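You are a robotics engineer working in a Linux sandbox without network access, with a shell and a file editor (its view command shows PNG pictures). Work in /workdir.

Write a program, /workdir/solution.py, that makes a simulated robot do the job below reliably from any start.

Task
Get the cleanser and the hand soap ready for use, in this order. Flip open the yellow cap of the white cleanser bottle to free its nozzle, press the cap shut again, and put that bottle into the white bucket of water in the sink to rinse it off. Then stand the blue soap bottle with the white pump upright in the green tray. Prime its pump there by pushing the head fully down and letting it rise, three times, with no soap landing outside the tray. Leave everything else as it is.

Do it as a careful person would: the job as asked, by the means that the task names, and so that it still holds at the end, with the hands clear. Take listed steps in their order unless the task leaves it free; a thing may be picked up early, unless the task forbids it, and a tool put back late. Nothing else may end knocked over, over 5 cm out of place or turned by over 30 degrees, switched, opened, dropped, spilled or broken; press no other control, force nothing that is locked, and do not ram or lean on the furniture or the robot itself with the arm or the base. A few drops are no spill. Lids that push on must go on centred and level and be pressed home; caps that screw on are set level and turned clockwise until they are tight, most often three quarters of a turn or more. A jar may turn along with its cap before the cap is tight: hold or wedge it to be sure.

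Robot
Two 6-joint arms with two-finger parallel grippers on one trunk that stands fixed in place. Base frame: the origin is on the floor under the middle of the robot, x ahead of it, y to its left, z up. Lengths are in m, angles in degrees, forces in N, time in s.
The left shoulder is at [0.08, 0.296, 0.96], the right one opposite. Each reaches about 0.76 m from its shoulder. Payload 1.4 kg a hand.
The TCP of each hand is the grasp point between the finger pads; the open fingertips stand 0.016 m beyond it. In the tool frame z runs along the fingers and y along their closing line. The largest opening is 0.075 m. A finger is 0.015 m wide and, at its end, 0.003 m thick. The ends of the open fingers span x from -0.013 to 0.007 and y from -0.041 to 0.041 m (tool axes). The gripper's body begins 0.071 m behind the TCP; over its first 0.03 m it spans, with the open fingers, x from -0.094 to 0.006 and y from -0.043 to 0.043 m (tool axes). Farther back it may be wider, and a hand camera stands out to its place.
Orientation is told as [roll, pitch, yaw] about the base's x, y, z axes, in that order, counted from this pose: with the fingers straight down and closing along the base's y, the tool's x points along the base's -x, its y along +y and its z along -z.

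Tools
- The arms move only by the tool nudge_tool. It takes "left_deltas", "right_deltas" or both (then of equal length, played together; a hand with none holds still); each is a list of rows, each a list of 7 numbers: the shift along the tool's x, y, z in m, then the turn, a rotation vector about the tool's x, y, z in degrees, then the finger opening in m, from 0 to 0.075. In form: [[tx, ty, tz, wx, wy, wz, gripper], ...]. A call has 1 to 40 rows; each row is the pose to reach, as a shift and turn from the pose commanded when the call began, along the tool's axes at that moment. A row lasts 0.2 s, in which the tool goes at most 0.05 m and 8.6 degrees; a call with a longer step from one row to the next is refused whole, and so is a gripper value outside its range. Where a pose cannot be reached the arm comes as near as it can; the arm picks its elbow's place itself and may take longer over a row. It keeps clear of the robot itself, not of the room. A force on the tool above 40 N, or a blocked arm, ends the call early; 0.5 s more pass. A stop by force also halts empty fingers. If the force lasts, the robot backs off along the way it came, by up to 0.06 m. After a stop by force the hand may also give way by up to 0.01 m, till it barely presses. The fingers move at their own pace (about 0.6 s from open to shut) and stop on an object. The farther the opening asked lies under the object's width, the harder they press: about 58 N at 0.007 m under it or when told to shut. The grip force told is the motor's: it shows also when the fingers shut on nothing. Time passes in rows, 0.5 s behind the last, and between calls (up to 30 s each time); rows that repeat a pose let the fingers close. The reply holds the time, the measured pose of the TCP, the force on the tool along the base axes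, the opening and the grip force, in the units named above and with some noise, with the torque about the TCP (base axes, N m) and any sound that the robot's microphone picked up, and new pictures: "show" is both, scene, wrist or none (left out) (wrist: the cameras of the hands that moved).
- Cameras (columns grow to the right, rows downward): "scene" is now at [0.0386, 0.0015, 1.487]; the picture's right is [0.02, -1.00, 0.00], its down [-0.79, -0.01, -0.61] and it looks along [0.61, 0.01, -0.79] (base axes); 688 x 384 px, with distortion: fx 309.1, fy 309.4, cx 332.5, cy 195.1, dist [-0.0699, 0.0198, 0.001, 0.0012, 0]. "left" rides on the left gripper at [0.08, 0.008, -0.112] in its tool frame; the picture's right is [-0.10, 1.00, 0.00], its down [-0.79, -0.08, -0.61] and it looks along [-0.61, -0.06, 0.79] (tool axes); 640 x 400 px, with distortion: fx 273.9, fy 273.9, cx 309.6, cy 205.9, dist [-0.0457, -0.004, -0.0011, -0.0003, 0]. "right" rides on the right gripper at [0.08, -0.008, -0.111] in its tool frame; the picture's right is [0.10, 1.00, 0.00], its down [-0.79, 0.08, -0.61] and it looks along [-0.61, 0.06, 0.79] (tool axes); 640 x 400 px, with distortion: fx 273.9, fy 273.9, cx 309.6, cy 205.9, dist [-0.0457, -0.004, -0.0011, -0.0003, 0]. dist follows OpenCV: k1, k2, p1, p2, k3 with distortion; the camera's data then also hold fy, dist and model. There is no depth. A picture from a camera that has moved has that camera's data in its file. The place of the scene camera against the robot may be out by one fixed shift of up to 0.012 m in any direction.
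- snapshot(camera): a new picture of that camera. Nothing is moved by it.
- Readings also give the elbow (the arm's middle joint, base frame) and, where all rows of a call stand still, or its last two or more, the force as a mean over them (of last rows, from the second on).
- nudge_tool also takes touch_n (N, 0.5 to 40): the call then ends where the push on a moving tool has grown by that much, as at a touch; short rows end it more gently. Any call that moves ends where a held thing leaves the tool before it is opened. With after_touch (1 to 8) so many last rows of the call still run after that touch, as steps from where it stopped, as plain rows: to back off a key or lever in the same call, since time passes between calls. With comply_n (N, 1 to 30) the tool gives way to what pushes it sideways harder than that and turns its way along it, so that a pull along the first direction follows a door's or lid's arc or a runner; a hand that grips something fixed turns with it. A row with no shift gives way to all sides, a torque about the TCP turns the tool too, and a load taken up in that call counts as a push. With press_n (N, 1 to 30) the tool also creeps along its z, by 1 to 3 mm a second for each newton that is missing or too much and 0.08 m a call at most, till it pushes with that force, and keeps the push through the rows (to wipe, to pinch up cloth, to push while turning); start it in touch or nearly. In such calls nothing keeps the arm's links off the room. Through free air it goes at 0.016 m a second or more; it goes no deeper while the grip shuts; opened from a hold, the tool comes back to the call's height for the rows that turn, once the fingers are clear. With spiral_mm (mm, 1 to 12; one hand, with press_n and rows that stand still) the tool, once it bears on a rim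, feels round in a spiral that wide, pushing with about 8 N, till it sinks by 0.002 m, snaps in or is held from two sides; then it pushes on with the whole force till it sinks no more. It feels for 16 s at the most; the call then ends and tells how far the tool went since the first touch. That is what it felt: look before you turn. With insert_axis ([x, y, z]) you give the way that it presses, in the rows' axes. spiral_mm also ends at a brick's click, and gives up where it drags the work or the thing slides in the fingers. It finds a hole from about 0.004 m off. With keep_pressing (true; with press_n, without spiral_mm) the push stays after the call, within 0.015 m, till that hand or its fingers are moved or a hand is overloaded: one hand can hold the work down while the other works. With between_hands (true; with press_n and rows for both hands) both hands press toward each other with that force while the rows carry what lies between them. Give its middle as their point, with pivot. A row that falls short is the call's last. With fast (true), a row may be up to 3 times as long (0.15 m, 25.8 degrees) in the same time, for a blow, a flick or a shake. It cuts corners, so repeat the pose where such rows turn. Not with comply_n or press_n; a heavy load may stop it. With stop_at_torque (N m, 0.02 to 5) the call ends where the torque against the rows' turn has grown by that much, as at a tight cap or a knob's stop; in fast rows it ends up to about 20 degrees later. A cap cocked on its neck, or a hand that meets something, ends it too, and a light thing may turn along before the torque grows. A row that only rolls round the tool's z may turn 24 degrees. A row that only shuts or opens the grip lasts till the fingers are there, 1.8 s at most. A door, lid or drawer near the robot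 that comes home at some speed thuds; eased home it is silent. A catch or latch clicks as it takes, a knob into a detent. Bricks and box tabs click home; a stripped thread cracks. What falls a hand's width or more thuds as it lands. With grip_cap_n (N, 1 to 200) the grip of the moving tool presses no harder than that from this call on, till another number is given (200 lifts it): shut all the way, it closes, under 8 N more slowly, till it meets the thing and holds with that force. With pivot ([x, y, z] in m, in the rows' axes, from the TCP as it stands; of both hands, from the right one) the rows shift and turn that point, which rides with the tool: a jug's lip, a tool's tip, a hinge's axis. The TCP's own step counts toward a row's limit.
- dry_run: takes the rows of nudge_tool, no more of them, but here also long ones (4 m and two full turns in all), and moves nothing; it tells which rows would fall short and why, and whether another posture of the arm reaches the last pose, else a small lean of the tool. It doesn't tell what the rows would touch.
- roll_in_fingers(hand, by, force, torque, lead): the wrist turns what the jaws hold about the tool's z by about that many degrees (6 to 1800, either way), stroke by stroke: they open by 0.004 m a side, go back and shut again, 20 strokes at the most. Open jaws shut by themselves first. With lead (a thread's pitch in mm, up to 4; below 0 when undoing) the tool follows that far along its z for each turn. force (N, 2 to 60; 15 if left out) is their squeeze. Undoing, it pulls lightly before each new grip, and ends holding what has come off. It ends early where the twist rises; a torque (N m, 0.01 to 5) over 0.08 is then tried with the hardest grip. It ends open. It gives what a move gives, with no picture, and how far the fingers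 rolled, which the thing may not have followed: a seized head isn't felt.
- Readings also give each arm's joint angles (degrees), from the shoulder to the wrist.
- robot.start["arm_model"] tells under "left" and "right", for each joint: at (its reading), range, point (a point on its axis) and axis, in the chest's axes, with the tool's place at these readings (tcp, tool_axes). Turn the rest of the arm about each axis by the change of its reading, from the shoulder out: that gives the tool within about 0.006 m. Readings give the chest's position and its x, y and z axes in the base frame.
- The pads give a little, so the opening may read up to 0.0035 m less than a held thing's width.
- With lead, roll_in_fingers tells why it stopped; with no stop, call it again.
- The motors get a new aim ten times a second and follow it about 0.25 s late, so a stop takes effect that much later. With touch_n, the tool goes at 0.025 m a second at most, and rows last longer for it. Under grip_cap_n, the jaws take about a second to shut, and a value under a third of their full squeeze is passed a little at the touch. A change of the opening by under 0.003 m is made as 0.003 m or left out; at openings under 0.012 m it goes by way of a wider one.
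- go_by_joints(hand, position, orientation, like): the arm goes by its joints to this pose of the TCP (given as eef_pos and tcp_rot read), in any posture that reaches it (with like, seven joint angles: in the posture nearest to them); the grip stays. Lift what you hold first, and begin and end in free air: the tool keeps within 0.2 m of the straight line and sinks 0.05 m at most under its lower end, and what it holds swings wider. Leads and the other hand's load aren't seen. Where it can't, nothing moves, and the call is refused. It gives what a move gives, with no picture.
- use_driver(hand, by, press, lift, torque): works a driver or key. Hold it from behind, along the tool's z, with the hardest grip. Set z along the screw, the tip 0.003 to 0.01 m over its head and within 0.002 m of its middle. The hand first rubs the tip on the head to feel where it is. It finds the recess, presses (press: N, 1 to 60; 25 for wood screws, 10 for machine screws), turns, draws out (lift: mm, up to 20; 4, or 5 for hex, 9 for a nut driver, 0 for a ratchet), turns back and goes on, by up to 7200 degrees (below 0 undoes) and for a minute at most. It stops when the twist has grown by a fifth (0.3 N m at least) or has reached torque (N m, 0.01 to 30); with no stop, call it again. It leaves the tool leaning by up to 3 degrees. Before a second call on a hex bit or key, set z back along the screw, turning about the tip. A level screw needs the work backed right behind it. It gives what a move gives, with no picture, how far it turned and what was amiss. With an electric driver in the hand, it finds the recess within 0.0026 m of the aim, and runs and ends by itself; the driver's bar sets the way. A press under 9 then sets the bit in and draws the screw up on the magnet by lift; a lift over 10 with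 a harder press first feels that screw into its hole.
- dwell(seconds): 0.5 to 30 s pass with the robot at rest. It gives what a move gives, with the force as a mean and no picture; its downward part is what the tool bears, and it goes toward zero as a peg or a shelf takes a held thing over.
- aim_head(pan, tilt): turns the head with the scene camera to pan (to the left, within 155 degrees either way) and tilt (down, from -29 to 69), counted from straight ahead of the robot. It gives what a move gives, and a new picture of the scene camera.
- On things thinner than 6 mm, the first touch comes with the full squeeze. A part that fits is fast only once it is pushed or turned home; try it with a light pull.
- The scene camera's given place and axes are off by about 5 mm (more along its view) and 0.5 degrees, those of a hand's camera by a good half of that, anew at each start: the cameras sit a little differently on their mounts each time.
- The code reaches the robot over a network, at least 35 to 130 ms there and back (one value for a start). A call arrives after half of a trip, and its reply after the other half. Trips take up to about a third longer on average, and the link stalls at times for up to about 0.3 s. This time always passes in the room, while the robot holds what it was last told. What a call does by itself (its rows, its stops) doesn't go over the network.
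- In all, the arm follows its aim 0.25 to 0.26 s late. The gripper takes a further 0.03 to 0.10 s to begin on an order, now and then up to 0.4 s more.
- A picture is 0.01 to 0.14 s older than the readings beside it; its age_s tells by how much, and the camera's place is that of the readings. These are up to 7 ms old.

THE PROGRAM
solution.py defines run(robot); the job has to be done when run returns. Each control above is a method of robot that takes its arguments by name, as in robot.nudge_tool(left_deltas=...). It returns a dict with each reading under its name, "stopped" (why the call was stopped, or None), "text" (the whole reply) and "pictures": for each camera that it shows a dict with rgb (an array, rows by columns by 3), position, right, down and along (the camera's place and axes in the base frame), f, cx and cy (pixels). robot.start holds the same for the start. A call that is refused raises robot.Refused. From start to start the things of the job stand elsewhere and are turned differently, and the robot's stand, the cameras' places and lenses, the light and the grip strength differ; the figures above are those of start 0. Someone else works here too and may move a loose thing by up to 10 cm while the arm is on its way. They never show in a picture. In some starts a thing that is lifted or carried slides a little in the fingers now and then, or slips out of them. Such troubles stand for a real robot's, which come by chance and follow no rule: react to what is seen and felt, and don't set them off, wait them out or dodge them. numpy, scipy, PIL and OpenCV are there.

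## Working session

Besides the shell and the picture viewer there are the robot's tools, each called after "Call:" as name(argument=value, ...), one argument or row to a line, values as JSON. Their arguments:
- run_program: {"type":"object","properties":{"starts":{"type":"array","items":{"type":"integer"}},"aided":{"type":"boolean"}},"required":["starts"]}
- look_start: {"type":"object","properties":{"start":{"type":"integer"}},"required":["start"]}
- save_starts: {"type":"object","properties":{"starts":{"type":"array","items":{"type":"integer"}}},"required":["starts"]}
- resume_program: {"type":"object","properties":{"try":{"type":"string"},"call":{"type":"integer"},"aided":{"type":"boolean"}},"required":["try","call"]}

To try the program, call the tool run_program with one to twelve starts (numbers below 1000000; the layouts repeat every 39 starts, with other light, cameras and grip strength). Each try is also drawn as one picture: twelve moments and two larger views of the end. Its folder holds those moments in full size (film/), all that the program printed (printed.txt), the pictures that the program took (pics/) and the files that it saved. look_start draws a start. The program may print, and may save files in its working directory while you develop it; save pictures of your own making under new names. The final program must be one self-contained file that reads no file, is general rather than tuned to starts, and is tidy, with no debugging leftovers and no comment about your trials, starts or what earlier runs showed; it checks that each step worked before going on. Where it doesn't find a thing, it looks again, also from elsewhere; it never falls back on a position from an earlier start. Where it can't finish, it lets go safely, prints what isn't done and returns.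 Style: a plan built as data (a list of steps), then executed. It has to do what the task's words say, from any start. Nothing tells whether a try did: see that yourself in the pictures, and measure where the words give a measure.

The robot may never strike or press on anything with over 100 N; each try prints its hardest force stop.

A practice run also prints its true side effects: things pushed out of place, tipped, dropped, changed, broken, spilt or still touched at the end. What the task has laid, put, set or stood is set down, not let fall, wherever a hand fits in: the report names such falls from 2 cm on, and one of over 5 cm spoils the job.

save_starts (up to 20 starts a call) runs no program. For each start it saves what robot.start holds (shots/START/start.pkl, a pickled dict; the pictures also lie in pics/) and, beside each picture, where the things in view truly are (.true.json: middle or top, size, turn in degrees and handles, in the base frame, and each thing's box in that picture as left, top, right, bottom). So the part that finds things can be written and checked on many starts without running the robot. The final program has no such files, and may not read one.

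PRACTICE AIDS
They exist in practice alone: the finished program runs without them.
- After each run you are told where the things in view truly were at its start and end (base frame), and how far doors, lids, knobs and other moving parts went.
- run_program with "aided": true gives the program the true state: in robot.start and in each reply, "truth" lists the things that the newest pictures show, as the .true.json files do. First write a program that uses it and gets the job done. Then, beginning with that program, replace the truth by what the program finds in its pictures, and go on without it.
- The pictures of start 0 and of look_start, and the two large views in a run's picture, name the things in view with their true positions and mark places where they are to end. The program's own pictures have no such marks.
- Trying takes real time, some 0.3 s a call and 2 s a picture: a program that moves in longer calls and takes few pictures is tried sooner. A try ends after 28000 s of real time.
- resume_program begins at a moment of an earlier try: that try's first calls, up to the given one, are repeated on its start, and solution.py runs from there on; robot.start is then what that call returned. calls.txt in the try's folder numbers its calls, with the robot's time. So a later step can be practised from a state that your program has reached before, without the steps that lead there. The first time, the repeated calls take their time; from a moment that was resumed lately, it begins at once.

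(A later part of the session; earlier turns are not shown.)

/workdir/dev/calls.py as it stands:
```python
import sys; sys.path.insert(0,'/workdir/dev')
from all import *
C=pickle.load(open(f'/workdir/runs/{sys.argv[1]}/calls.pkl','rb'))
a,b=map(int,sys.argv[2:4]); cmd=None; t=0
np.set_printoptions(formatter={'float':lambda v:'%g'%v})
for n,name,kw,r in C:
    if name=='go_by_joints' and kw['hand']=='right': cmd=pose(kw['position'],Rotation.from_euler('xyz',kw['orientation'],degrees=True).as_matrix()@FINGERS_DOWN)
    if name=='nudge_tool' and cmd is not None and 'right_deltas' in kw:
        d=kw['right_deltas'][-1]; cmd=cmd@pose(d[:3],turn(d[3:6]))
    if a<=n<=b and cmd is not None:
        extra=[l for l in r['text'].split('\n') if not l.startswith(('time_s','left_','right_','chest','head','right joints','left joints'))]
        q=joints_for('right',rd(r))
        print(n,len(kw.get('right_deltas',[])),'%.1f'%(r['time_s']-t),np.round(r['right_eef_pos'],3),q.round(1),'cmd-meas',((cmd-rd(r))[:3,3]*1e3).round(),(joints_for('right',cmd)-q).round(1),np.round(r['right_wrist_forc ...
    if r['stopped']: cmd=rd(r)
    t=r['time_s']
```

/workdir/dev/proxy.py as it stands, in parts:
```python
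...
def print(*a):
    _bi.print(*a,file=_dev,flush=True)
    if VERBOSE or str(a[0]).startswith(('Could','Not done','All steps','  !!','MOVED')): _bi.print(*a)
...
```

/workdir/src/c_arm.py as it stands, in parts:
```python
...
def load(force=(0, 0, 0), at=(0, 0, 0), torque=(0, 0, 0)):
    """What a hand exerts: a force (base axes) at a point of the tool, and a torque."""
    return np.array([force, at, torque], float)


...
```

```bash
cd /workdir && cut -c1-200 runs/031_start25/dev.txt | grep -v settled | head -50; python3 dev/calls.py runs/031_start25 78 88
```

```text
least bend 22.7
least bend 23.8
off [-0.   0.9 -1.7  1.5 -0.9 -2.6] mount [ 1.4 -1.5 -0.3] D [ 4.  -3.9 -0.6] tab 0 bucket ([-3.0, -2.0], 1.0) tray ([-6.0, -9.0], -0.6) front 0.428
  T 37 lid -0.0 [0.6, -0.264, 0.931] 30.0 0 seen 0.2 [4.3 0.4 2.8] err [ 0.2 -0.1 -3. ] 0.0751 [0.17]
  T 40 lid -0.0 [0.6, -0.264, 0.931] 30.0 0 seen -0.0 [1.1 4.2 0.8] err [-0.5 -0.2  0. ] 0.0751 [0.13]
  T 47 lid 69.6 [0.6, -0.264, 0.931] 30.0 0 seen 70.5 [ 1.6 -1.5 -1.4] err [ 1.6 -0.1  0.4] 0.0559 [0.23]
  T 49 lid 69.6 [0.6, -0.264, 0.931] 30.0 0 seen 70.5 [ 0.3  0.2 -0.1] err [ 1.6 -0.1  0.4] 0.0559 [0.22]
  T 52 lid 69.6 [0.6, -0.264, 0.931] 30.0 0 seen 70.2 [-1.6 -1.7  1. ] err [-0.6  0.3 -0.4] 0.0559 [0.3]
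  T 59 lid 145.8 [0.6, -0.264, 0.931] 30.0 0 seen 146.1 [ 0.1  4.1 -1.9] err [-0.3 -0.4  0.8] 0.0149 [0.21]
  T 61 lid 145.9 [0.6, -0.264, 0.931] 30.0 0 seen 146.6 [1.2 0.6 0.1] err [-0.3 -0.4  0.8] 0.0149 [0.21]
  T 66 lid 23.7 [0.6, -0.264, 0.931] 30.0 0 seen 23.9 [ 1.1 -0.2  2.2] err [ 0.1 -0.2 -4.1] 0.0 [0.21]
  ~~ 68 click
  T 72 lid -0.0 [0.6, -0.264, 0.931] 30.0 0 seen 0.6 [-0.4 -2.4 -0.1] err [-0.   0.3  0. ] 0.0 [0.16]
  T 76 lid -0.0 [0.6, -0.264, 0.931] 30.0 0 seen -1.2 [-1.7 -0.3 -0.8] err [-0.3 -0.9  0.7] 0.0748 [0.26]
bucket check 0.001 1.0
bucket plan [26.758  0.013] [ 0.684  0.042 52.164 -2.951] clear 0.026
  !! 84 stopped in row 7 (right hand): the held thing left the tool; the commanded pose is now the measured one
Could not put the cleanser into the bucket: stopped in row 7 (right hand): the held thing left the tool; the commanded pose is now the measured one
off [-0.   0.9 -1.7  1.5 -0.9 -2.6] mount [ 1.4 -1.5 -0.3] D [ 3.2 -4.7 -0.8] tab 1 bucket ([-3.0, -1.0], -1.2) tray ([-5.0, -8.0], -0.6) front 0.429
bucket check 0.001 1.3
bucket plan [27.062  0.013] [ 0.676  0.048 54.999 -2.557] clear 0.027
  T 148 lid -0.0 [0.595, -0.257, 0.931] 37.0 0 seen 0.3 [3.4 2.3 2.6] err [ 0.2  0.1 -2.2] 0.0751 [0.16]
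  T 151 lid -0.0 [0.593, -0.257, 1.031] 37.0 1 lifted at [ 0.598 -0.261  1.13 ] err [-1.6  0.9  1.3] lag 0.053 w 0.0429 [0.653, 0.029, 0.751]
bucket check 0.002 2.8
  T 153 lid -0.0 [0.677, 0.055, 0.73] 58.0 3 down at [0.677 0.049 0.828] err [1.1 0.5 4.5] lag 0.011 w 0.0424 [0.653, 0.029, 0.751]
  T 155 lid -0.0 [0.677, 0.055, 0.73] 58.0 3 in bucket at [0.677 0.049 0.828] err [1.1 0.5 4.5] lag 0.011 w 0.0424 [0.653, 0.029, 0.751]
  tray 162 [-6. -8.] -1
  S 163 from head err [ 2.8 -3.3  0.8] nozzle -146 [0.75, -0.257, 0.894] 0 []
  S 172 placed rough [-5.  5.] err [-0.9  0.6  2.3] nozzle 2 [0.75, -0.257, 0.894] 0 [0.42, 0.31, 0.43]
collar grip -5 20 cost 0.00 clear 0.016 nozzle 153
  S 175 sighted err [-0.9  2.   3. ] nozzle 2 [0.75, -0.257, 0.894] 0 [0.4, 0.8]
  T 180 lid -0.0 [0.683, 0.058, 0.729] 57.0 0 lifted at [ 0.68  -0.264  1.101] err [ 2.1 -0.6 -5.4] lag 0.039 w 0.0259 [0.653, 0.029, 0.751]
  T 181 lid -0.0 [0.683, 0.058, 0.729] 57.0 0 lifted at [ 0.508 -0.433  1.105] err [1.1 0.2 0.1] lag 0.019 w 0.0259 [0.653, 0.029, 0.751]
  tray 182 [-7. -7.] 1
  H 184 err [-0.7  0.2  7. ] axis true [0. 0.] seen [-0.  1.] nozzle 0 [0.981, 1.113] 0.0259
  T 185 lid -0.0 [0.683, 0.058, 0.729] 57.0 0 down at [ 0.507 -0.434  1.04 ] err [ 0.4 -1.3  4.9] lag 0.014 w 0.0259 [0.653, 0.029, 0.751]
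  H 186 err [ 0.1 -0.3  0.8] axis true [-1.  0.] seen [0. 0.] nozzle 0 [0.918, 1.051] 0.0259
  S 198 placed rough [-8. -1.] err [-3.5  1.1  3.9] nozzle -2 [0.51, -0.427, 0.984] 0 [0.3, 0.34, 0.45]
  S 202 sighted err [-2.8  1.9  4.6] nozzle -2 [0.51, -0.427, 0.984] 0 [0.61, 0.57]
  P 211 [-24.  50.] seen 0.01 true 0.009 0 [-1.  -0.2 -5.9] [ -3.1  -0.7 -20. ] w 0.0211 0.0211 noz -180 lag 0.094 [0.54]
  S 215 risen 0.0025 err [-2.8  1.9  4.6] nozzle -2 [0.51, -0.427, 0.984] 0 [0.6]
  S 217 sighted err [-3.   1.7  4.3] nozzle -2 [0.51, -0.427, 0.984] 0 [0.54, 0.96]
  P 225 [-24.  50.] seen 0.01 true 0.009 0 [ 0.1 -0.2 -6.7] [ -3.1  -1.2 -20.8] w 0.0211 0.0211 noz -180 lag 0.092 [0.55]
  S 229 risen 0.0015 err [-1.   0.7  4.3] nozzle -2 [0.508, -0.426, 0.984] 0 [0.63]
  S 231 sighted err [-1.3  0.3  3.8] nozzle -2 [0.508, -0.426, 0.984] 0 [0.56, 0.96]
  P 240 [-24.  50.] seen 0.0095 true 0.009 0 [ 0.5  0.7 -5.6] [ -2.7   0.1 -19.7] w 0.0211 0.0211 noz -180 lag 0.093 [0.55]
  S 244 risen 0.0015 err [-1.3  0.3  3.8] nozzle -2 [0.508, -0.426, 0.984] 0 [0.61]
All steps are done.
cpu 25Traceback (most recent call last):
  File "/workdir/dev/calls.py", line 3, in <module>
    C=pickle.load(open(f'/workdir/runs/{sys.argv[1]}/calls.pkl','rb'))
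                  ~~~~^^^^^^^^^^^^^^^^^^^^^^^^^^^^^^^^^^^^^^^^^^^^^^^
FileNotFoundError: [Errno 2] No such file or directory: '/workdir/runs/runs/031_start25/calls.pkl'
```

```bash
cd /workdir && cat dev/calls.py; cut -c1-200 runs/028_start9/dev.txt | grep -B6 -A6 'left the tool' | head -40
```

```text
import sys; sys.path.insert(0,'/workdir/dev')
from all import *
C=pickle.load(open(f'/workdir/runs/{sys.argv[1]}/calls.pkl','rb'))
a,b=map(int,sys.argv[2:4]); cmd=None; t=0
np.set_printoptions(formatter={'float':lambda v:'%g'%v})
for n,name,kw,r in C:
    if name=='go_by_joints' and kw['hand']=='right': cmd=pose(kw['position'],Rotation.from_euler('xyz',kw['orientation'],degrees=True).as_matrix()@FINGERS_DOWN)
    if name=='nudge_tool' and cmd is not None and 'right_deltas' in kw:
        d=kw['right_deltas'][-1]; cmd=cmd@pose(d[:3],turn(d[3:6]))
    if a<=n<=b and cmd is not None:
        extra=[l for l in r['text'].split('\n') if not l.startswith(('time_s','left_','right_','chest','head','right joints','left joints'))]
        q=joints_for('right',rd(r))
        print(n,len(kw.get('right_deltas',[])),'%.1f'%(r['time_s']-t),np.round(r['right_eef_pos'],3),q.round(1),'cmd-meas',((cmd-rd(r))[:3,3]*1e3).round(),(joints_for('right',cmd)-q).round(1),np.round(r['right_wrist_force']),' | '.join(extra)[:60])
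    if r['stopped']: cmd=rd(r)
    t=r['time_s']
  S 146 from head err [-24.4   2.1   0. ] nozzle -124 [0.754, -0.254, 0.894] 0 []
  moving 155 2.7
  S 156 placed rough [-22.   1.] err [ 0.2  1.1 -1.7] nozzle -4 [0.754, -0.254, 0.894] 0 [0.28, 0.41, 0.32]
collar grip -29 24 cost 0.07 clear 0.014 nozzle 149
  S 159 sighted err [0.2 1.1 0.5] nozzle -4 [0.754, -0.254, 0.894] 0 [0.44, 1.0]
  settled 165 [1.9 0.2 2.7]
  !! 167 stopped in row 7 (right hand): the held thing left the tool; the commanded pose is now the measured one
Could not stand the soap in the tray: stopped in row 7 (right hand): the held thing left the tool; the commanded pose is now the measured one
Not done: stand the soap in the tray; make pump stroke 1 of 3; make pump stroke 2 of 3; make pump stroke 3 of 3; take the hands clear
cpu 16
```

```bash
cd /workdir && python3 dev/calls.py 031_start25 79 88; python3 dev/calls.py 028_start9 164 172; python3 - <<'E'
import pickle
for d,ns in (('031_start25',(82,83,84,85)),('028_start9',(166,167,168))):
    C=pickle.load(open(f'/workdir/runs/{d}/calls.pkl','rb'))
    for n,name,kw,r in C:
        if n in ns:
            print(n,name,{k:(v if 'deltas' not in k else len(v)) for k,v in kw.items()},r['right_grip_width'],r['right_grasp_force'],r.get('heard'),r['stopped'])
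            if r['stopped']:
                import numpy as np
                print(np.round(kw['right_deltas'],3)[:12])
E
cat runs/028_start9/printed.txt
```

```text
79 2 1.0 [0.603 -0.264 1.027] [-4.1 -67.9 74 25 30.9 -14.8] cmd-meas [1 2 -5] [0.3 0.6 0.3 -0.7 -0.2 0.7] [-1 -0 1] 
80 2 0.9 [0.604 -0.262 1.028] [-4.1 -67.9 74.1 24.4 30.9 -14] cmd-meas [0 2 -5] [0.2 0.5 0.1 -0.2 0.2 0.3] [1 0 2] 
81 2 1.0 [0.602 -0.262 1.027] [-4.1 -67.9 74 25 31 -14.1] cmd-meas [1 2 -1] [0.1 0.4 -0.4 0.1 0.2 0.1] [-5 1 -1] 
82 2 0.9 [0.603 -0.263 1.028] [-4.1 -67.9 73.6 25.2 31 -14.2] cmd-meas [1 2 -1] [0.1 0.3 -0.2 -0.2 0.2 -0] [-4 1 -1] 
83 2 1.9 [0.603 -0.262 1.029] [-4.2 -67.9 73.7 25 31.2 -14.1] cmd-meas [1 1 -1] [0.2 0.3 -0.2 -0.1 0.1 -0.1] [-4 1 0] 
84 7 2.3 [0.609 -0.259 1.184] [-4.1 -67 43.8 44.3 32.8 -15.8] cmd-meas [0 2 6] [0.1 2.1 -5.2 4.1 0.4 -0.4] [-2 1 -3] stopped in row 7 (right hand): the held thing left the tool;
85 3 1.2 [0.602 -0.265 1.133] [-4.3 -63.3 41.7 54.1 31.3 -15.9] cmd-meas [2 -2 -4] [-0.1 0.9 -1 0.8 -0.5 -0] [-2 -1 -1] 
86 1 0.7 [0.602 -0.264 1.133] [-4.3 -63.1 41.5 54.3 31.3 -15.9] cmd-meas [2 -2 -4] [-0.1 0.8 -0.8 0.6 -0.5 0] [-6 1 -4] 
87 2 1.2 [0.602 -0.265 1.133] [-4.2 -63.1 41.2 54.7 30.9 -15.9] cmd-meas [2 -2 -4] [-0.1 0.7 -0.5 0.3 -0.1 -0] [-7 1 -4] 
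88 0 0.8 [0.602 -0.264 1.134] [-4.2 -63.1 41.2 54.6 31 -15.9] cmd-meas [-0 -1 -1] [-0 0 0 0.2 -0.1 -0] [-4 -0 -3] 
164 2 1.1 [0.75 -0.25 0.956] [11.5 -22.2 14.7 34.9 -35.2 12.9] cmd-meas [-1 -2 1] [-0.1 -0.8 1.4 -0.6 -0.2 0.1] [8 1 1] 
165 2 1.0 [0.75 -0.25 0.96] [11.5 -22.3 14.1 35.1 -35.3 12.9] cmd-meas [-2 -2 1] [-0.1 -1.5 2.7 -1.3 -0.2 -0] [7 1 1] 
166 2 1.2 [0.75 -0.251 0.961] [11.4 -23.6 16.8 33.1 -35.2 12.6] cmd-meas [-2 -2 -0] [-0.1 -0.2 0 0.7 -0.2 0.3] [10 4 3] 
167 9 2.2 [0.696 -0.253 1.121] [12.4 -39 11.9 49.6 -36.5 13.7] cmd-meas [-17 -1 16] [0.3 -0.3 -5 7.1 -0.6 0.2] [4 1 3] stopped in row 7 (right hand): the held thing left the tool;
168 1 0.8 [0.697 -0.253 1.107] [12.4 -39.5 15.1 48 -36.4 13.6] cmd-meas [-2 -0 14] [0 0.4 -3.2 1.6 -0.1 0.1] [6 2 1] 
169 2 1.2 [0.697 -0.253 1.107] [12.4 -39.4 15 48 -36.5 13.7] cmd-meas [-1 -0 14] [0 0.4 -3.2 1.5 -0 0] [1 1 -0] 
170 0 0.9 [0.697 -0.253 1.105] [12.3 -39.4 15.3 48 -36.4 13.6] cmd-meas [-0 1 2] [0.1 -0 -0.2 0 -0.1 0.1] [5 1 2] 
171 20 4.7 [0.305 -0.477 1.106] [-43.3 -104.8 81.3 75.8 21.6 -33] cmd-meas [-2 2 -1] [-0.1 -0.3 0.2 0.5 0.2 -0.1] [2 -1 3] 
172 0 0.8 [0.3 -0.469 1.1] [-43 -104.3 81.1 78 20.7 -26.9] cmd-meas [0 -1 0] [-0.1 0.3 -0.4 0.3 -0.1 0.3] [-1 2 -4] 
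82 nudge_tool {'right_deltas': 2} 0.0748 0.0 None None
83 nudge_tool {'right_deltas': 2, 'grip_cap_n': 200} 0.0421 57.7 None None
84 nudge_tool {'right_deltas': 7} 0.0 42.7 None stopped in row 7 (right hand): the held thing left the tool; the commanded pose is now the measured one
[[-3.100e-02 -2.000e-03 -6.000e-03  4.730e-01 -4.946e+00 -3.024e+00
   0.000e+00]
 [-6.300e-02 -2.000e-03 -1.500e-02  9.390e-01 -9.852e+00 -6.113e+00
   0.000e+00]
 [-7.400e-02 -1.000e-03 -2.200e-02  9.110e-01 -9.820e+00 -6.658e+00
   0.000e+00]
 [-9.400e-02  2.000e-03 -3.300e-02  5.910e-01 -9.122e+00 -6.641e+00
   0.000e+00]
 [-1.200e-01  5.000e-03 -4.800e-02  2.610e-01 -8.496e+00 -6.716e+00
   0.000e+00]
 [-1.410e-01  8.000e-03 -6.000e-02  4.300e-02 -7.962e+00 -6.756e+00
   0.000e+00]
 [-1.480e-01  8.000e-03 -6.500e-02 -1.900e-02 -7.747e+00 -6.765e+00
   0.000e+00]]
85 nudge_tool {'right_deltas': 3} 0.0 43.4 None None
166 nudge_tool {'right_deltas': 2, 'grip_cap_n': 200} 0.0257 59.0 None None
167 nudge_tool {'right_deltas': 9} 0.0 45.3 None stopped in row 7 (right hand): the held thing left the tool; the commanded pose is now the measured one
[[-2.600e-02  1.000e-03 -5.000e-03 -1.720e-01 -3.415e+00  2.421e+00
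   0.000e+00]
 [-3.700e-02 -1.000e-03 -1.200e-02 -2.520e-01 -3.727e+00  2.663e+00
   0.000e+00]
 [-5.000e-02 -4.000e-03 -2.400e-02 -2.460e-01 -3.593e+00  2.601e+00
   0.000e+00]
 [-6.200e-02 -1.000e-02 -4.300e-02 -1.760e-01 -2.970e+00  2.326e+00
   0.000e+00]
 [-8.400e-02 -2.000e-02 -6.600e-02 -1.770e-01 -2.886e+00  2.282e+00
   0.000e+00]
 [-1.120e-01 -2.900e-02 -9.100e-02 -3.470e-01 -3.505e+00  2.778e+00
   0.000e+00]
 [-1.300e-01 -3.700e-02 -1.100e-01 -3.470e-01 -3.423e+00  2.737e+00
   0.000e+00]
 [-1.350e-01 -4.100e-02 -1.170e-01 -1.750e-01 -2.658e+00  2.160e+00
   0.000e+00]
 [-1.390e-01 -4.200e-02 -1.220e-01 -1.740e-01 -2.627e+00  2.140e+00
   0.000e+00]]
168 nudge_tool {'right_deltas': 1} 0.0 45.3 None None
Could not stand the soap in the tray: the hand did not come to its place
Could not stand the soap in the tray: the bottle did not come along
  !! 167 stopped in row 7 (right hand): the held thing left the tool; the commanded pose is now the measured one
Could not stand the soap in the tray: stopped in row 7 (right hand): the held thing left the tool; the commanded pose is now the measured one
Not done: stand the soap in the tray; make pump stroke 1 of 3; make pump stroke 2 of 3; make pump stroke 3 of 3; take the hands clear
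```

Call:
run_program(
  starts=[30,31,32,33,35,37,40,98],
  aided=true,
)

```text
start 30: the program ran to its end; ended at 298 s after 237 calls; force stops 0; side effects: none; picture: runs/032_start30/film.png
truly, at the start (base frame, m): cream cleanser flip lid middle [0.58, -0.215, 1.038], turned to -0.0 degrees (shut 0.0, open 150.0); cream cleanser middle [0.58, -0.215, 0.931], turned -166.0 degrees; bucket middle [0.64, 0.112, 0.751], turned 93.0 degrees; hand soap bottle middle [0.695, -0.225, 0.894], turned 107.0 degrees; hand soap pump middle [0.697, -0.227, 0.976], slid to -0.0 (shut 0.0, open 0.009); peg tray middle [0.5, -0.365, 0.934], turned 0.0 degrees; bucket handle middle [0.634, 0.248, 0.886], turned to -0.0 degrees (shut 0.0, open 164.0); tall plastic cup middle [0.665, -0.132, 0.695], turned -90.0 degrees; soil level dial middle [0.581, -0.554, 1.024], turned to 76.0 degrees (shut 0.0, open 114.0)
truly, at the end (base frame, m): cream cleanser flip lid middle [0.602, 0.029, 0.836], turned to -0.0 degrees (shut 0.0, open 150.0); cream cleanser middle [0.602, 0.028, 0.729], turned -159.0 degrees; bucket middle [0.64, 0.112, 0.751], turned 93.0 degrees; hand soap bottle middle [0.474, -0.364, 0.984], turned 136.0 degrees; hand soap pump middle [0.477, -0.365, 1.066], slid to -0.0 (shut 0.0, open 0.009); peg tray middle [0.5, -0.365, 0.934], turned 0.0 degrees; soil level dial middle [0.581, -0.554, 1.024], turned to 76.0 degrees (shut 0.0, open 114.0); wash temperature dial middle [0.581, -0.662, 1.024], turned to 76.0 degrees (shut 0.0, open 114.0); washer lid middle [0.267, -0.811, 0.911], turned to -0.0 degrees (shut 0.0, open 103.0)
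truly, parts that move: cream cleanser flip lid turns from 0 (shut) to 150 (open) degrees: -0 at the start, -0 to 146.3 on the way, -0 at the end; hand soap pump slides from 0 (shut) to 9 (open) mm: -0 at the start, -0 to 9 on the way, -0 at the end; bucket handle turns from 0 (shut) to 164 (open) degrees: -0 at the start, -0 to -0 on the way, -0 at the end; soil level dial turns from 0 (shut) to 114 (open) degrees: 76 at the start, 76 to 76 on the way, 76 at the end; outlet test button slides from 0 (shut) to 2 (open) mm: -0 at the start, -0 to -0 on the way, -0 at the end; wash temperature dial turns from 0 (shut) to 114 (open) degrees: 76 at the start, 76 to 76 on the way, 76 at the end; washer lid turns from 0 (shut) to 103 (open) degrees: -0 at the start, -0 to -0 on the way, -0 at the end; washer cycle dial turns from 0 (shut) to 225 (open) degrees: 0 at the start, 0 to 0 on the way, 0 at the end
  !! 81 stopped in row 7 (right hand): the held thing left the tool; the commanded pose is now the measured one
Could not put the cleanser into the bucket: stopped in row 7 (right hand): the held thing left the tool; the commanded pose is now the measured one
All steps are done.

start 31: the program ran to its end; ended at 294 s after 227 calls; force stops 0; side effects: none; picture: runs/032_start31/film.png
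truly, at the start (base frame, m): cream cleanser flip lid middle [0.637, -0.213, 1.038], turned to -0.0 degrees (shut 0.0, open 150.0); cream cleanser middle [0.637, -0.213, 0.931], turned -28.0 degrees; bucket middle [0.653, 0.079, 0.751], turned -84.0 degrees; hand soap bottle middle [0.776, -0.218, 0.894], turned -86.0 degrees; hand soap pump middle [0.774, -0.215, 0.976], slid to -0.0 (shut 0.0, open 0.009); peg tray middle [0.501, -0.365, 0.934], turned 0.0 degrees; bucket handle middle [0.667, -0.056, 0.886], turned to -0.0 degrees (shut 0.0, open 164.0); tall plastic cup middle [0.665, -0.132, 0.695], turned -90.0 degrees; soil level dial middle [0.581, -0.554, 1.024], turned to 76.0 degrees (shut 0.0, open 114.0)
truly, at the end (base frame, m): cream cleanser flip lid middle [0.615, 0.094, 0.836], turned to -0.0 degrees (shut 0.0, open 150.0); cream cleanser middle [0.615, 0.095, 0.729], turned 12.0 degrees; bucket middle [0.653, 0.079, 0.751], turned -84.0 degrees; hand soap bottle middle [0.473, -0.371, 0.984], turned -38.0 degrees; peg tray top [0.489, -0.372, 0.918], turned 2.0 degrees; hand soap pump middle [0.47, -0.369, 1.066], slid to -0.0 (shut 0.0, open 0.009); peg tray middle [0.489, -0.372, 0.934], turned 2.0 degrees; soil level dial middle [0.581, -0.554, 1.024], turned to 76.0 degrees (shut 0.0, open 114.0); wash temperature dial middle [0.581, -0.662, 1.024], turned to 76.0 degrees (shut 0.0, open 114.0); washer lid middle [0.267, -0.811, 0.911], turned to -0.0 degrees (shut 0.0, open 103.0); washer cycle dial middle [0.577, -0.815, 1.015], turned to 0.0 degrees (shut 0.0, open 225.0)
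truly, parts that move: cream cleanser flip lid turns from 0 (shut) to 150 (open) degrees: -0 at the start, -0 to 150 on the way, -0 at the end; hand soap pump slides from 0 (shut) to 9 (open) mm: -0 at the start, -0 to 9 on the way, -0 at the end; bucket handle turns from 0 (shut) to 164 (open) degrees: -0 at the start, -0 to -0 on the way, -0 at the end; soil level dial turns from 0 (shut) to 114 (open) degrees: 76 at the start, 76 to 76 on the way, 76 at the end; outlet test button slides from 0 (shut) to 2 (open) mm: -0 at the start, -0 to -0 on the way, -0 at the end; outlet reset button slides from 0 (shut) to 2 (open) mm: -0 at the start, -0 to -0 on the way, -0 at the end; wash temperature dial turns from 0 (shut) to 114 (open) degrees: 76 at the start, 76 to 76 on the way, 76 at the end; washer lid turns from 0 (shut) to 103 (open) degrees: -0 at the start, -0 to -0 on the way, -0 at the end
MOVED 45 61.0 peg tray [0.501, -0.365, 0.934] 2.0 [0.489, -0.372, 0.934] 2.0
  !! 138 stopped in row 7 (right hand): the held thing left the tool; the commanded pose is now the measured one
Could not stand the soap in the tray: stopped in row 7 (right hand): the held thing left the tool; the commanded pose is now the measured one
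All steps are done.

start 32: the program ran to its end; ended at 230 s after 173 calls; force stops 0; side effects: none; picture: runs/032_start32/film.png
truly, at the start (base frame, m): cream cleanser flip lid middle [0.53, -0.204, 1.038], turned to -0.0 degrees (shut 0.0, open 150.0); cream cleanser middle [0.53, -0.204, 0.931], turned 167.0 degrees; bucket middle [0.653, 0.079, 0.751], turned -84.0 degrees; hand soap bottle middle [0.74, -0.208, 0.894], turned -179.0 degrees; hand soap pump middle [0.743, -0.207, 0.976], slid to -0.0 (shut 0.0, open 0.009); peg tray middle [0.508, -0.352, 0.934], turned 171.0 degrees; bucket handle middle [0.667, -0.056, 0.886], turned to -0.0 degrees (shut 0.0, open 164.0); tall plastic cup middle [0.665, -0.132, 0.695], turned -90.0 degrees; soil level dial middle [0.581, -0.554, 1.024], turned to 76.0 degrees (shut 0.0, open 114.0)
truly, at the end (base frame, m): cream cleanser flip lid middle [0.661, 0.106, 0.836], turned to -0.0 degrees (shut 0.0, open 150.0); cream cleanser middle [0.661, 0.106, 0.729], turned -124.0 degrees; bucket middle [0.653, 0.079, 0.751], turned -84.0 degrees; hand soap bottle middle [0.479, -0.353, 0.984], turned 155.0 degrees; hand soap pump middle [0.482, -0.354, 1.066], slid to -0.0 (shut 0.0, open 0.009); peg tray middle [0.508, -0.352, 0.934], turned 171.0 degrees; soil level dial middle [0.581, -0.554, 1.024], turned to 76.0 degrees (shut 0.0, open 114.0); wash temperature dial middle [0.581, -0.662, 1.024], turned to 76.0 degrees (shut 0.0, open 114.0); washer lid middle [0.267, -0.811, 0.911], turned to -0.0 degrees (shut 0.0, open 103.0)
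truly, parts that move: cream cleanser flip lid turns from 0 (shut) to 150 (open) degrees: -0 at the start, -0 to 149.3 on the way, -0 at the end; hand soap pump slides from 0 (shut) to 9 (open) mm: -0 at the start, -0 to 9 on the way, -0 at the end; bucket handle turns from 0 (shut) to 164 (open) degrees: -0 at the start, -0 to -0 on the way, -0 at the end; soil level dial turns from 0 (shut) to 114 (open) degrees: 76 at the start, 76 to 76 on the way, 76 at the end; outlet test button slides from 0 (shut) to 2 (open) mm: -0 at the start, -0 to -0 on the way, -0 at the end; swivel spout turns from -35 (shut) to 60 (open) degrees: 35.5 at the start, 35.5 to 35.5 on the way, 35.5 at the end; wash temperature dial turns from 0 (shut) to 114 (open) degrees: 76 at the start, 76 to 76 on the way, 76 at the end; washer lid turns from 0 (shut) to 103 (open) degrees: -0 at the start, -0 to -0 on the way, -0 at the end
All steps are done.

start 33: the program ran to its end; ended at 229 s after 176 calls; force stops 0; side effects: none; picture: runs/032_start33/film.png
truly, at the start (base frame, m): cream cleanser flip lid middle [0.62, -0.207, 1.038], turned to -0.0 degrees (shut 0.0, open 150.0); cream cleanser middle [0.62, -0.207, 0.931], turned 22.0 degrees; bucket middle [0.653, 0.079, 0.751], turned -84.0 degrees; hand soap bottle middle [0.727, -0.198, 0.894], turned 96.0 degrees; hand soap pump middle [0.728, -0.201, 0.976], slid to -0.0 (shut 0.0, open 0.009); peg tray middle [0.5, -0.365, 0.934], turned 0.0 degrees; bucket handle middle [0.667, -0.056, 0.886], turned to -0.0 degrees (shut 0.0, open 164.0); tall plastic cup middle [0.665, -0.132, 0.695], turned -90.0 degrees; soil level dial middle [0.581, -0.554, 1.024], turned to 76.0 degrees (shut 0.0,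 open 114.0)
truly, at the end (base frame, m): cream cleanser flip lid middle [0.627, -0.019, 0.836], turned to -0.0 degrees (shut 0.0, open 150.0); cream cleanser middle [0.627, -0.018, 0.729], turned 51.0 degrees; bucket middle [0.65, 0.076, 0.751], turned -84.0 degrees; hand soap bottle middle [0.478, -0.357, 0.984], turned 135.0 degrees; peg tray top [0.5, -0.365, 0.918], turned 0.0 degrees; hand soap pump middle [0.481, -0.358, 1.066], slid to -0.0 (shut 0.0, open 0.009); peg tray middle [0.5, -0.365, 0.934], turned 0.0 degrees; soil level dial middle [0.581, -0.554, 1.024], turned to 76.0 degrees (shut 0.0, open 114.0); wash temperature dial middle [0.581, -0.662, 1.024], turned to 76.0 degrees (shut 0.0, open 114.0); washer lid middle [0.267, -0.811, 0.911], turned to -0.0 degrees (shut 0.0, open 103.0)
truly, parts that move: cream cleanser flip lid turns from 0 (shut) to 150 (open) degrees: -0 at the start, -0 to 145.7 on the way, -0 at the end; hand soap pump slides from 0 (shut) to 9 (open) mm: -0 at the start, -0 to 9 on the way, -0 at the end; bucket handle turns from 0 (shut) to 164 (open) degrees: -0 at the start, -0 to -0 on the way, -0 at the end; soil level dial turns from 0 (shut) to 114 (open) degrees: 76 at the start, 76 to 76 on the way, 76 at the end; swivel spout turns from -35 (shut) to 60 (open) degrees: 35.5 at the start, 35.5 to 35.5 on the way, 35.5 at the end; wash temperature dial turns from 0 (shut) to 114 (open) degrees: 76 at the start, 76 to 76 on the way, 76 at the end; washer lid turns from 0 (shut) to 103 (open) degrees: -0 at the start, -0 to -0 on the way, -0 at the end; washer cycle dial turns from 0 (shut) to 225 (open) degrees: 0 at the start, 0 to 0 on the way, 0 at the end
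All steps are done.

start 35: the program ran to its end; ended at 219 s after 174 calls; force stops 0; side effects: none; picture: runs/032_start35/film.png
truly, at the start (base frame, m): cream cleanser flip lid middle [0.609, -0.208, 1.038], turned to -0.0 degrees (shut 0.0, open 150.0); cream cleanser middle [0.609, -0.208, 0.931], turned 43.0 degrees; bucket middle [0.653, 0.079, 0.751], turned -84.0 degrees; hand soap bottle middle [0.778, -0.206, 0.894], turned -15.0 degrees; hand soap pump middle [0.775, -0.206, 0.976], slid to -0.0 (shut 0.0, open 0.009); peg tray middle [0.502, -0.365, 0.934], turned -1.0 degrees; bucket handle middle [0.667, -0.056, 0.886], turned to -0.0 degrees (shut 0.0, open 164.0); tall plastic cup middle [0.665, -0.132, 0.695], turned -90.0 degrees; soil level dial middle [0.581, -0.554, 1.024], turned to 76.0 degrees (shut 0.0, open 114.0)
truly, at the end (base frame, m): cream cleanser flip lid middle [0.662, 0.105, 0.836], turned to -0.0 degrees (shut 0.0, open 150.0); cream cleanser middle [0.662, 0.106, 0.729], turned 54.0 degrees; bucket middle [0.653, 0.079, 0.751], turned -84.0 degrees; hand soap bottle middle [0.515, -0.379, 0.984], turned -25.0 degrees; peg tray top [0.502, -0.365, 0.918], turned -1.0 degrees; hand soap pump middle [0.512, -0.378, 1.066], slid to -0.0 (shut 0.0, open 0.009); peg tray middle [0.502, -0.365, 0.934], turned -1.0 degrees; soil level dial middle [0.581, -0.554, 1.024], turned to 76.0 degrees (shut 0.0, open 114.0); wash temperature dial middle [0.581, -0.662, 1.024], turned to 76.0 degrees (shut 0.0, open 114.0); washer lid middle [0.267, -0.811, 0.911], turned to -0.0 degrees (shut 0.0, open 103.0); washer cycle dial middle [0.577, -0.815, 1.015], turned to 0.0 degrees (shut 0.0, open 225.0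)
truly, parts that move: cream cleanser flip lid turns from 0 (shut) to 150 (open) degrees: -0 at the start, -0 to 149.4 on the way, -0 at the end; hand soap pump slides from 0 (shut) to 9 (open) mm: -0 at the start, -0 to 9 on the way, -0 at the end; bucket handle turns from 0 (shut) to 164 (open) degrees: -0 at the start, -0 to -0 on the way, -0 at the end; soil level dial turns from 0 (shut) to 114 (open) degrees: 76 at the start, 76 to 76 on the way, 76 at the end; swivel spout turns from -35 (shut) to 60 (open) degrees: 35.5 at the start, 35.5 to 35.5 on the way, 35.5 at the end; wash temperature dial turns from 0 (shut) to 114 (open) degrees: 76 at the start, 76 to 76 on the way, 76 at the end; washer lid turns from 0 (shut) to 103 (open) degrees: -0 at the start, -0 to -0 on the way, -0 at the end; castile soap pump slides from 0 (shut) to 9 (open) mm: -0 at the start, -0 to -0 on the way, -0 at the end
All steps are done.

start 37: the program ran to its end; ended at 234 s after 180 calls; force stops 0; side effects: none; picture: runs/032_start37/film.png
truly, at the start (base frame, m): cream cleanser flip lid middle [0.546, -0.207, 1.038], turned to -0.0 degrees (shut 0.0, open 150.0); cream cleanser middle [0.546, -0.207, 0.931], turned 5.0 degrees; bucket middle [0.653, 0.079, 0.751], turned -84.0 degrees; hand soap bottle middle [0.72, -0.208, 0.894], turned 14.0 degrees; peg tray top [0.587, -0.383, 0.918], turned 0.0 degrees; hand soap pump middle [0.717, -0.21, 0.976], slid to -0.0 (shut 0.0, open 0.009); peg tray middle [0.587, -0.383, 0.934], turned 0.0 degrees; bucket handle middle [0.667, -0.056, 0.886], turned to -0.0 degrees (shut 0.0, open 164.0); tall plastic cup middle [0.665, -0.132, 0.695], turned -90.0 degrees; soil level dial middle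 [0.581, -0.554, 1.024], turned to 76.0 degrees (shut 0.0, open 114.0)
truly, at the end (base frame, m): cream cleanser flip lid middle [0.624, 0.105, 0.836], turned to -0.0 degrees (shut 0.0, open 150.0); cream cleanser middle [0.624, 0.105, 0.729], turned 18.0 degrees; bucket middle [0.652, 0.079, 0.751], turned -84.0 degrees; hand soap bottle middle [0.567, -0.375, 0.984], turned -24.0 degrees; peg tray top [0.587, -0.383, 0.918], turned 0.0 degrees; hand soap pump middle [0.564, -0.375, 1.066], slid to -0.0 (shut 0.0, open 0.009); soil level dial middle [0.581, -0.554, 1.024], turned to 76.0 degrees (shut 0.0, open 114.0); peg tray middle [0.587, -0.383, 0.934], turned 0.0 degrees; wash temperature dial middle [0.581, -0.662, 1.024], turned to 76.0 degrees (shut 0.0, open 114.0); washer lid middle [0.267, -0.811, 0.911], turned to -0.0 degrees (shut 0.0, open 103.0)
truly, parts that move: cream cleanser flip lid turns from 0 (shut) to 150 (open) degrees: -0 at the start, -0 to 140.8 on the way, -0 at the end; hand soap pump slides from 0 (shut) to 9 (open) mm: -0 at the start, -0 to 9 on the way, -0 at the end; bucket handle turns from 0 (shut) to 164 (open) degrees: -0 at the start, -0 to -0 on the way, -0 at the end; soil level dial turns from 0 (shut) to 114 (open) degrees: 76 at the start, 76 to 76 on the way, 76 at the end; outlet test button slides from 0 (shut) to 2 (open) mm: -0 at the start, -0 to -0 on the way, -0 at the end; wash temperature dial turns from 0 (shut) to 114 (open) degrees: 76 at the start, 76 to 76 on the way, 76 at the end; washer lid turns from 0 (shut) to 103 (open) degrees: -0 at the start, -0 to -0 on the way, -0 at the end; washer cycle dial turns from 0 (shut) to 225 (open) degrees: 0 at the start, 0 to 0 on the way, 0 at the end
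All steps are done.

start 40: the program ran to its end; ended at 227 s after 176 calls; force stops 0; side effects: cream cleanser was let fall 3 cm into its place; picture: runs/032_start40/film.png
truly, at the start (base frame, m): cream cleanser flip lid middle [0.613, -0.207, 1.038], turned to -0.0 degrees (shut 0.0, open 150.0); cream cleanser middle [0.613, -0.207, 0.931], turned 10.0 degrees; bucket middle [0.753, 0.079, 0.751], turned -84.0 degrees; hand soap bottle middle [0.78, -0.218, 0.894], turned 119.0 degrees; hand soap pump middle [0.782, -0.22, 0.976], slid to -0.0 (shut 0.0, open 0.009); peg tray middle [0.571, -0.371, 0.934], turned -179.0 degrees; measuring cup middle [0.827, 0.412, 0.957], turned -63.0 degrees
truly, at the end (base frame, m): cream cleanser flip lid middle [0.723, 0.008, 0.836], turned to -0.0 degrees (shut 0.0, open 150.0); cream cleanser middle [0.723, 0.008, 0.729], turned 14.0 degrees; bucket middle [0.749, 0.077, 0.751], turned -84.0 degrees; hand soap bottle middle [0.509, -0.357, 0.984], turned 137.0 degrees; hand soap pump middle [0.512, -0.359, 1.066], slid to -0.0 (shut 0.0, open 0.009); peg tray middle [0.571, -0.372, 0.934], turned -179.0 degrees; washer lid middle [0.367, -0.811, 0.911], turned to -0.0 degrees (shut 0.0, open 103.0); soil level dial middle [0.681, -0.554, 1.024], turned to 76.0 degrees (shut 0.0, open 114.0); wash temperature dial middle [0.681, -0.662, 1.024], turned to 76.0 degrees (shut 0.0, open 114.0)
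truly, parts that move: cream cleanser flip lid turns from 0 (shut) to 150 (open) degrees: -0 at the start, -0 to 140.9 on the way, -0 at the end; hand soap pump slides from 0 (shut) to 9 (open) mm: -0 at the start, -0 to 9 on the way, -0 at the end; soil level dial turns from 0 (shut) to 114 (open) degrees: 76 at the start, 76 to 76 on the way, 76 at the end; swivel spout turns from -35 (shut) to 60 (open) degrees: 35.5 at the start, 35.5 to 35.5 on the way, 35.5 at the end; washer lid turns from 0 (shut) to 103 (open) degrees: -0 at the start, -0 to -0 on the way, -0 at the end; wash temperature dial turns from 0 (shut) to 114 (open) degrees: 76 at the start, 76 to 76 on the way, 76 at the end; bucket handle turns from 0 (shut) to 164 (open) degrees: -0 at the start, -0 to -0 on the way, -0 at the end; castile soap pump slides from 0 (shut) to 9 (open) mm: -0 at the start, -0 to -0 on the way, -0 at the end
All steps are done.

start 98: the program ran to its end; ended at 208 s after 166 calls; force stops 0; side effects: none; picture: runs/032_start98/film.png
truly, at the start (base frame, m): cream cleanser flip lid middle [0.668, -0.201, 1.038], turned to -0.0 degrees (shut 0.0, open 150.0); cream cleanser middle [0.668, -0.201, 0.931], turned 9.0 degrees; bucket middle [0.703, 0.079, 0.751], turned -84.0 degrees; hand soap bottle middle [0.799, -0.209, 0.894], turned 138.0 degrees; hand soap pump middle [0.802, -0.21, 0.976], slid to -0.0 (shut 0.0, open 0.009); peg tray middle [0.572, -0.362, 0.934], turned 169.0 degrees; soil level dial middle [0.631, -0.554, 1.024], turned to 76.0 degrees (shut 0.0, open 114.0)
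truly, at the end (base frame, m): cream cleanser flip lid middle [0.665, -0.059, 0.836], turned to -0.0 degrees (shut 0.0, open 150.0); cream cleanser middle [0.665, -0.058, 0.729], turned 30.0 degrees; bucket middle [0.68, 0.051, 0.751], turned -76.0 degrees; hand soap bottle middle [0.515, -0.36, 0.984], turned 147.0 degrees; hand soap pump middle [0.518, -0.361, 1.066], slid to -0.0 (shut 0.0, open 0.009); peg tray middle [0.572, -0.362, 0.934], turned 169.0 degrees; soil level dial middle [0.631, -0.554, 1.024], turned to 76.0 degrees (shut 0.0, open 114.0); washer lid middle [0.317, -0.811, 0.911], turned to -0.0 degrees (shut 0.0, open 103.0); wash temperature dial middle [0.631, -0.662, 1.024], turned to 76.0 degrees (shut 0.0, open 114.0)
truly, parts that move: cream cleanser flip lid turns from 0 (shut) to 150 (open) degrees: -0 at the start, -0 to 142.1 on the way, -0 at the end; hand soap pump slides from 0 (shut) to 9 (open) mm: -0 at the start, -0 to 9 on the way, -0 at the end; soil level dial turns from 0 (shut) to 114 (open) degrees: 76 at the start, 76 to 76 on the way, 76 at the end; wash temperature dial turns from 0 (shut) to 114 (open) degrees: 76 at the start, 76 to 76 on the way, 76 at the end; bucket handle turns from 0 (shut) to 164 (open) degrees: -0 at the start, -0 to -0 on the way, -0 at the end; washer lid turns from 0 (shut) to 103 (open) degrees: -0 at the start, -0 to -0 on the way, -0 at the end; swivel spout turns from -35 (shut) to 60 (open) degrees: 35.5 at the start, 35.5 to 35.5 on the way, 35.5 at the end; castile soap pump slides from 0 (shut) to 9 (open) mm: -0 at the start, -0 to -0 on the way, -0 at the end
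MOVED 90 117.1 cream cleanser [0.682, -0.02, 0.729] 23.0 [0.665, -0.058, 0.729] 30.0
MOVED 90 117.1 bucket [0.71, 0.086, 0.751] -83.0 [0.68, 0.051, 0.751] -76.0
All steps are done.
```

```bash
cd /workdir && grep -v settled runs/032_start98/dev.txt | cut -c1-200 | sed -n 1,28p; python3 dev/calls.py 032_start98 78 92
```

```text
least bend 21.7
least bend 22.8
off [ 0.   0.8 -1.5  0.7  0.  -1. ] mount [ 0.6  1.9 -1.4] D [ 4.3 -1.8 -0.3] tab -5 bucket ([-1.0, -0.0], 1.1) tray ([-7.0, 2.0], 0.2) front 0.49
  T 37 lid -0.0 [0.668, -0.201, 0.931] 9.0 0 seen 0.5 [3.2 1.6 1.8] err [ 0.6 -0.5 -2.8] 0.0751 [0.17]
  T 40 lid -0.0 [0.668, -0.201, 0.931] 9.0 0 seen 0.6 [ 3.4 -2.2  0.2] err [-0.9 -1.1  1.2] 0.0751 [0.16]
  T 48 lid 69.2 [0.668, -0.202, 0.931] 11.0 0 seen 70.2 [-0.9  4.4  0.7] err [ 2.1  0.6 -3.8] 0.0558 [0.21]
  T 50 lid 69.2 [0.668, -0.202, 0.931] 11.0 0 seen 70.1 [ 0.1  0.1 -0.2] err [ 2.1  0.6 -3.8] 0.0558 [0.24]
  T 53 lid 69.2 [0.668, -0.202, 0.931] 11.0 0 seen 68.5 [ 1.4 -6.3 -0. ] err [ 0.5  0.5 -3.7] 0.0558 [0.21]
  T 59 lid 142.0 [0.668, -0.202, 0.931] 11.0 0 seen 141.8 [-0.5  6.1 -0.4] err [-1.4  1.3  3.1] 0.0148 [0.23]
  T 61 lid 142.1 [0.668, -0.202, 0.931] 11.0 0 seen 142.0 [ 0.1 -0.3 -0.2] err [-1.4  1.3  3.1] 0.0148 [0.2]
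  T 66 lid 29.6 [0.668, -0.202, 0.931] 11.0 0 seen 29.7 [ 1.4 -3.   0.1] err [-1.5 -0.7  1.7] 0.0 [0.14]
  ~~ 69 click
  T 73 lid -0.0 [0.668, -0.202, 0.931] 11.0 0 seen 0.2 [-0.6 -2.3  0.9] err [2.8 1.  0.1] 0.0 [0.17]
  T 77 lid -0.0 [0.668, -0.202, 0.931] 11.0 0 seen -1.3 [-0.1  0.6 -0.8] err [-0.7  0.2  3.5] 0.0747 [0.27]
bucket check 0.001 2.6
bucket plan [30.756  0.014] [ 0.695 -0.002 17.004  1.401] clear -0.002
  T 82 lid -0.0 [0.62, -0.209, 1.029] -1.0 1 lifted at [ 0.628 -0.211  1.13 ] err [ 2.2  2.4 -0.7] lag 0.061 w 0.0423 [0.703, 0.079, 0.751]
bucket check 0.001 2.2
  T 84 lid -0.0 [0.684, -0.019, 0.751] 24.0 3 down at [ 0.693 -0.012  0.848] err [ -1.8 -10.7  22.5] lag 0.039 w 0.0423 [0.71, 0.085, 0.751]
  T 86 lid -0.0 [0.684, -0.019, 0.751] 24.0 3 in bucket at [ 0.693 -0.012  0.848] err [ -1.8 -10.7  22.5] lag 0.039 w 0.0423 [0.71, 0.085, 0.751]
MOVED 90 117.1 cream cleanser [0.682, -0.02, 0.729] 23.0 [0.665, -0.058, 0.729] 30.0
MOVED 90 117.1 bucket [0.71, 0.086, 0.751] -83.0 [0.68, 0.051, 0.751] -76.0
  tray 93 [-7.  2.] 0
  S 94 from head err [18.7 -3.2  0.3] nozzle 23 [0.799, -0.209, 0.894] 0 []
  S 100 placed rough [10. -2.] err [ 3.2 -1.   1.7] nozzle 3 [0.799, -0.209, 0.894] 0 [0.48, 0.52]
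collar grip -0 8 cost 0.18 clear 0.011 nozzle -20
  S 103 sighted err [2.7 2.7 2.5] nozzle 3 [0.799, -0.209, 0.894] 0 [0.49, 0.54]
  T 108 lid -0.0 [0.665, -0.058, 0.729] 30.0 0 lifted at [ 0.732 -0.216  1.097] err [ 1.2  1.2 -7. ] lag 0.045 w 0.0259 [0.68, 0.051, 0.751]
78 0 1.4 [0.66 -0.208 1.082] [9.8 -58.4 49.8 33.3 -4.8 3.5] cmd-meas [2 -1 -7] [-0.1 1.1 -0.8 0.8 -0.1 -0.3] [2 0 2] 
79 5 3.6 [0.673 -0.206 1.031] [9.7 -51.4 45.7 36.2 -4.8 4.5] cmd-meas [2 0 -7] [-0 1.1 -0.8 0.6 0.1 0.1] [-1 0 1] 
80 2 0.9 [0.674 -0.204 1.029] [9.9 -50.6 44.7 36.9 -5 4.1] cmd-meas [1 0 -6] [0.1 0.7 -0.1 0 -0.3 -0.3] [-6 -0 -2] 
81 2 1.4 [0.674 -0.204 1.029] [9.9 -50.5 44.6 37 -5 4.2] cmd-meas [1 0 -7] [0.1 0.6 0.1 -0.1 -0.3 -0.3] [-4 -1 1] 
82 7 2.1 [0.627 -0.211 1.13] [13.1 -52.6 23 62.8 -18 12.3] cmd-meas [7 -1 60] [0 -2.7 -1.9 -6.2 -1.1 0.4] [11 3 -0] 
83 0 1.1 [0.627 -0.211 1.129] [13.1 -52.7 23.3 62.6 -18 12.3] cmd-meas [7 -1 61] [0.1 -2.6 -2.1 -6 -1.1 0.4] [5 1 -3] 
84 36 7.9 [0.692 -0.012 0.849] [26.2 -19.3 25.9 27.3 -8.3 4.9] cmd-meas [-4 6 -38] [0.4 3.5 1 -3.6 0.4 1.5] [-3 -2 9] 
87 2 1.3 [0.691 -0.009 0.849] [26.3 -19.2 25.7 27.2 -7.7 4.6] cmd-meas [-3 3 -39] [0.2 3.5 1.2 -3.6 -0.1 1.9] [-8 -5 9] 
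88 2 1.1 [0.69 -0.006 0.85] [26.6 -19.2 25.6 27.2 -7.7 4.3] cmd-meas [-2 -0 -40] [-0 3.5 1.3 -3.5 -0.2 2.2] [-3 -2 11] 
89 1 0.8 [0.691 -0.006 0.851] [26.6 -19.2 25.6 26.8 -7.8 4.3] cmd-meas [-1 1 -35] [-0 3.2 1.2 -3.6 -0.1 2.2] [5 2 9] 
90 21 4.7 [0.64 -0.034 1.126] [24.7 -46.6 22.4 45.9 -0.5 1] cmd-meas [-3 -3 11] [-0.1 -1.7 1.2 -0.7 -0.1 -0] [0 -0 -2] 
91 22 5.0 [0.298 -0.468 1.096] [-43.2 -104.9 82.2 77.7 20.5 -25.6] cmd-meas [-2 2 -1] [-0.2 -0.4 0.4 0.4 0.4 -0.4] [2 -0 0] 
92 0 1.1 [0.298 -0.468 1.096] [-43.1 -104.9 82.2 77.6 20.4 -25.5] cmd-meas [-2 2 -1] [-0.3 -0.3 0.4 0.4 0.5 -0.4] [2 -0 2] 
```

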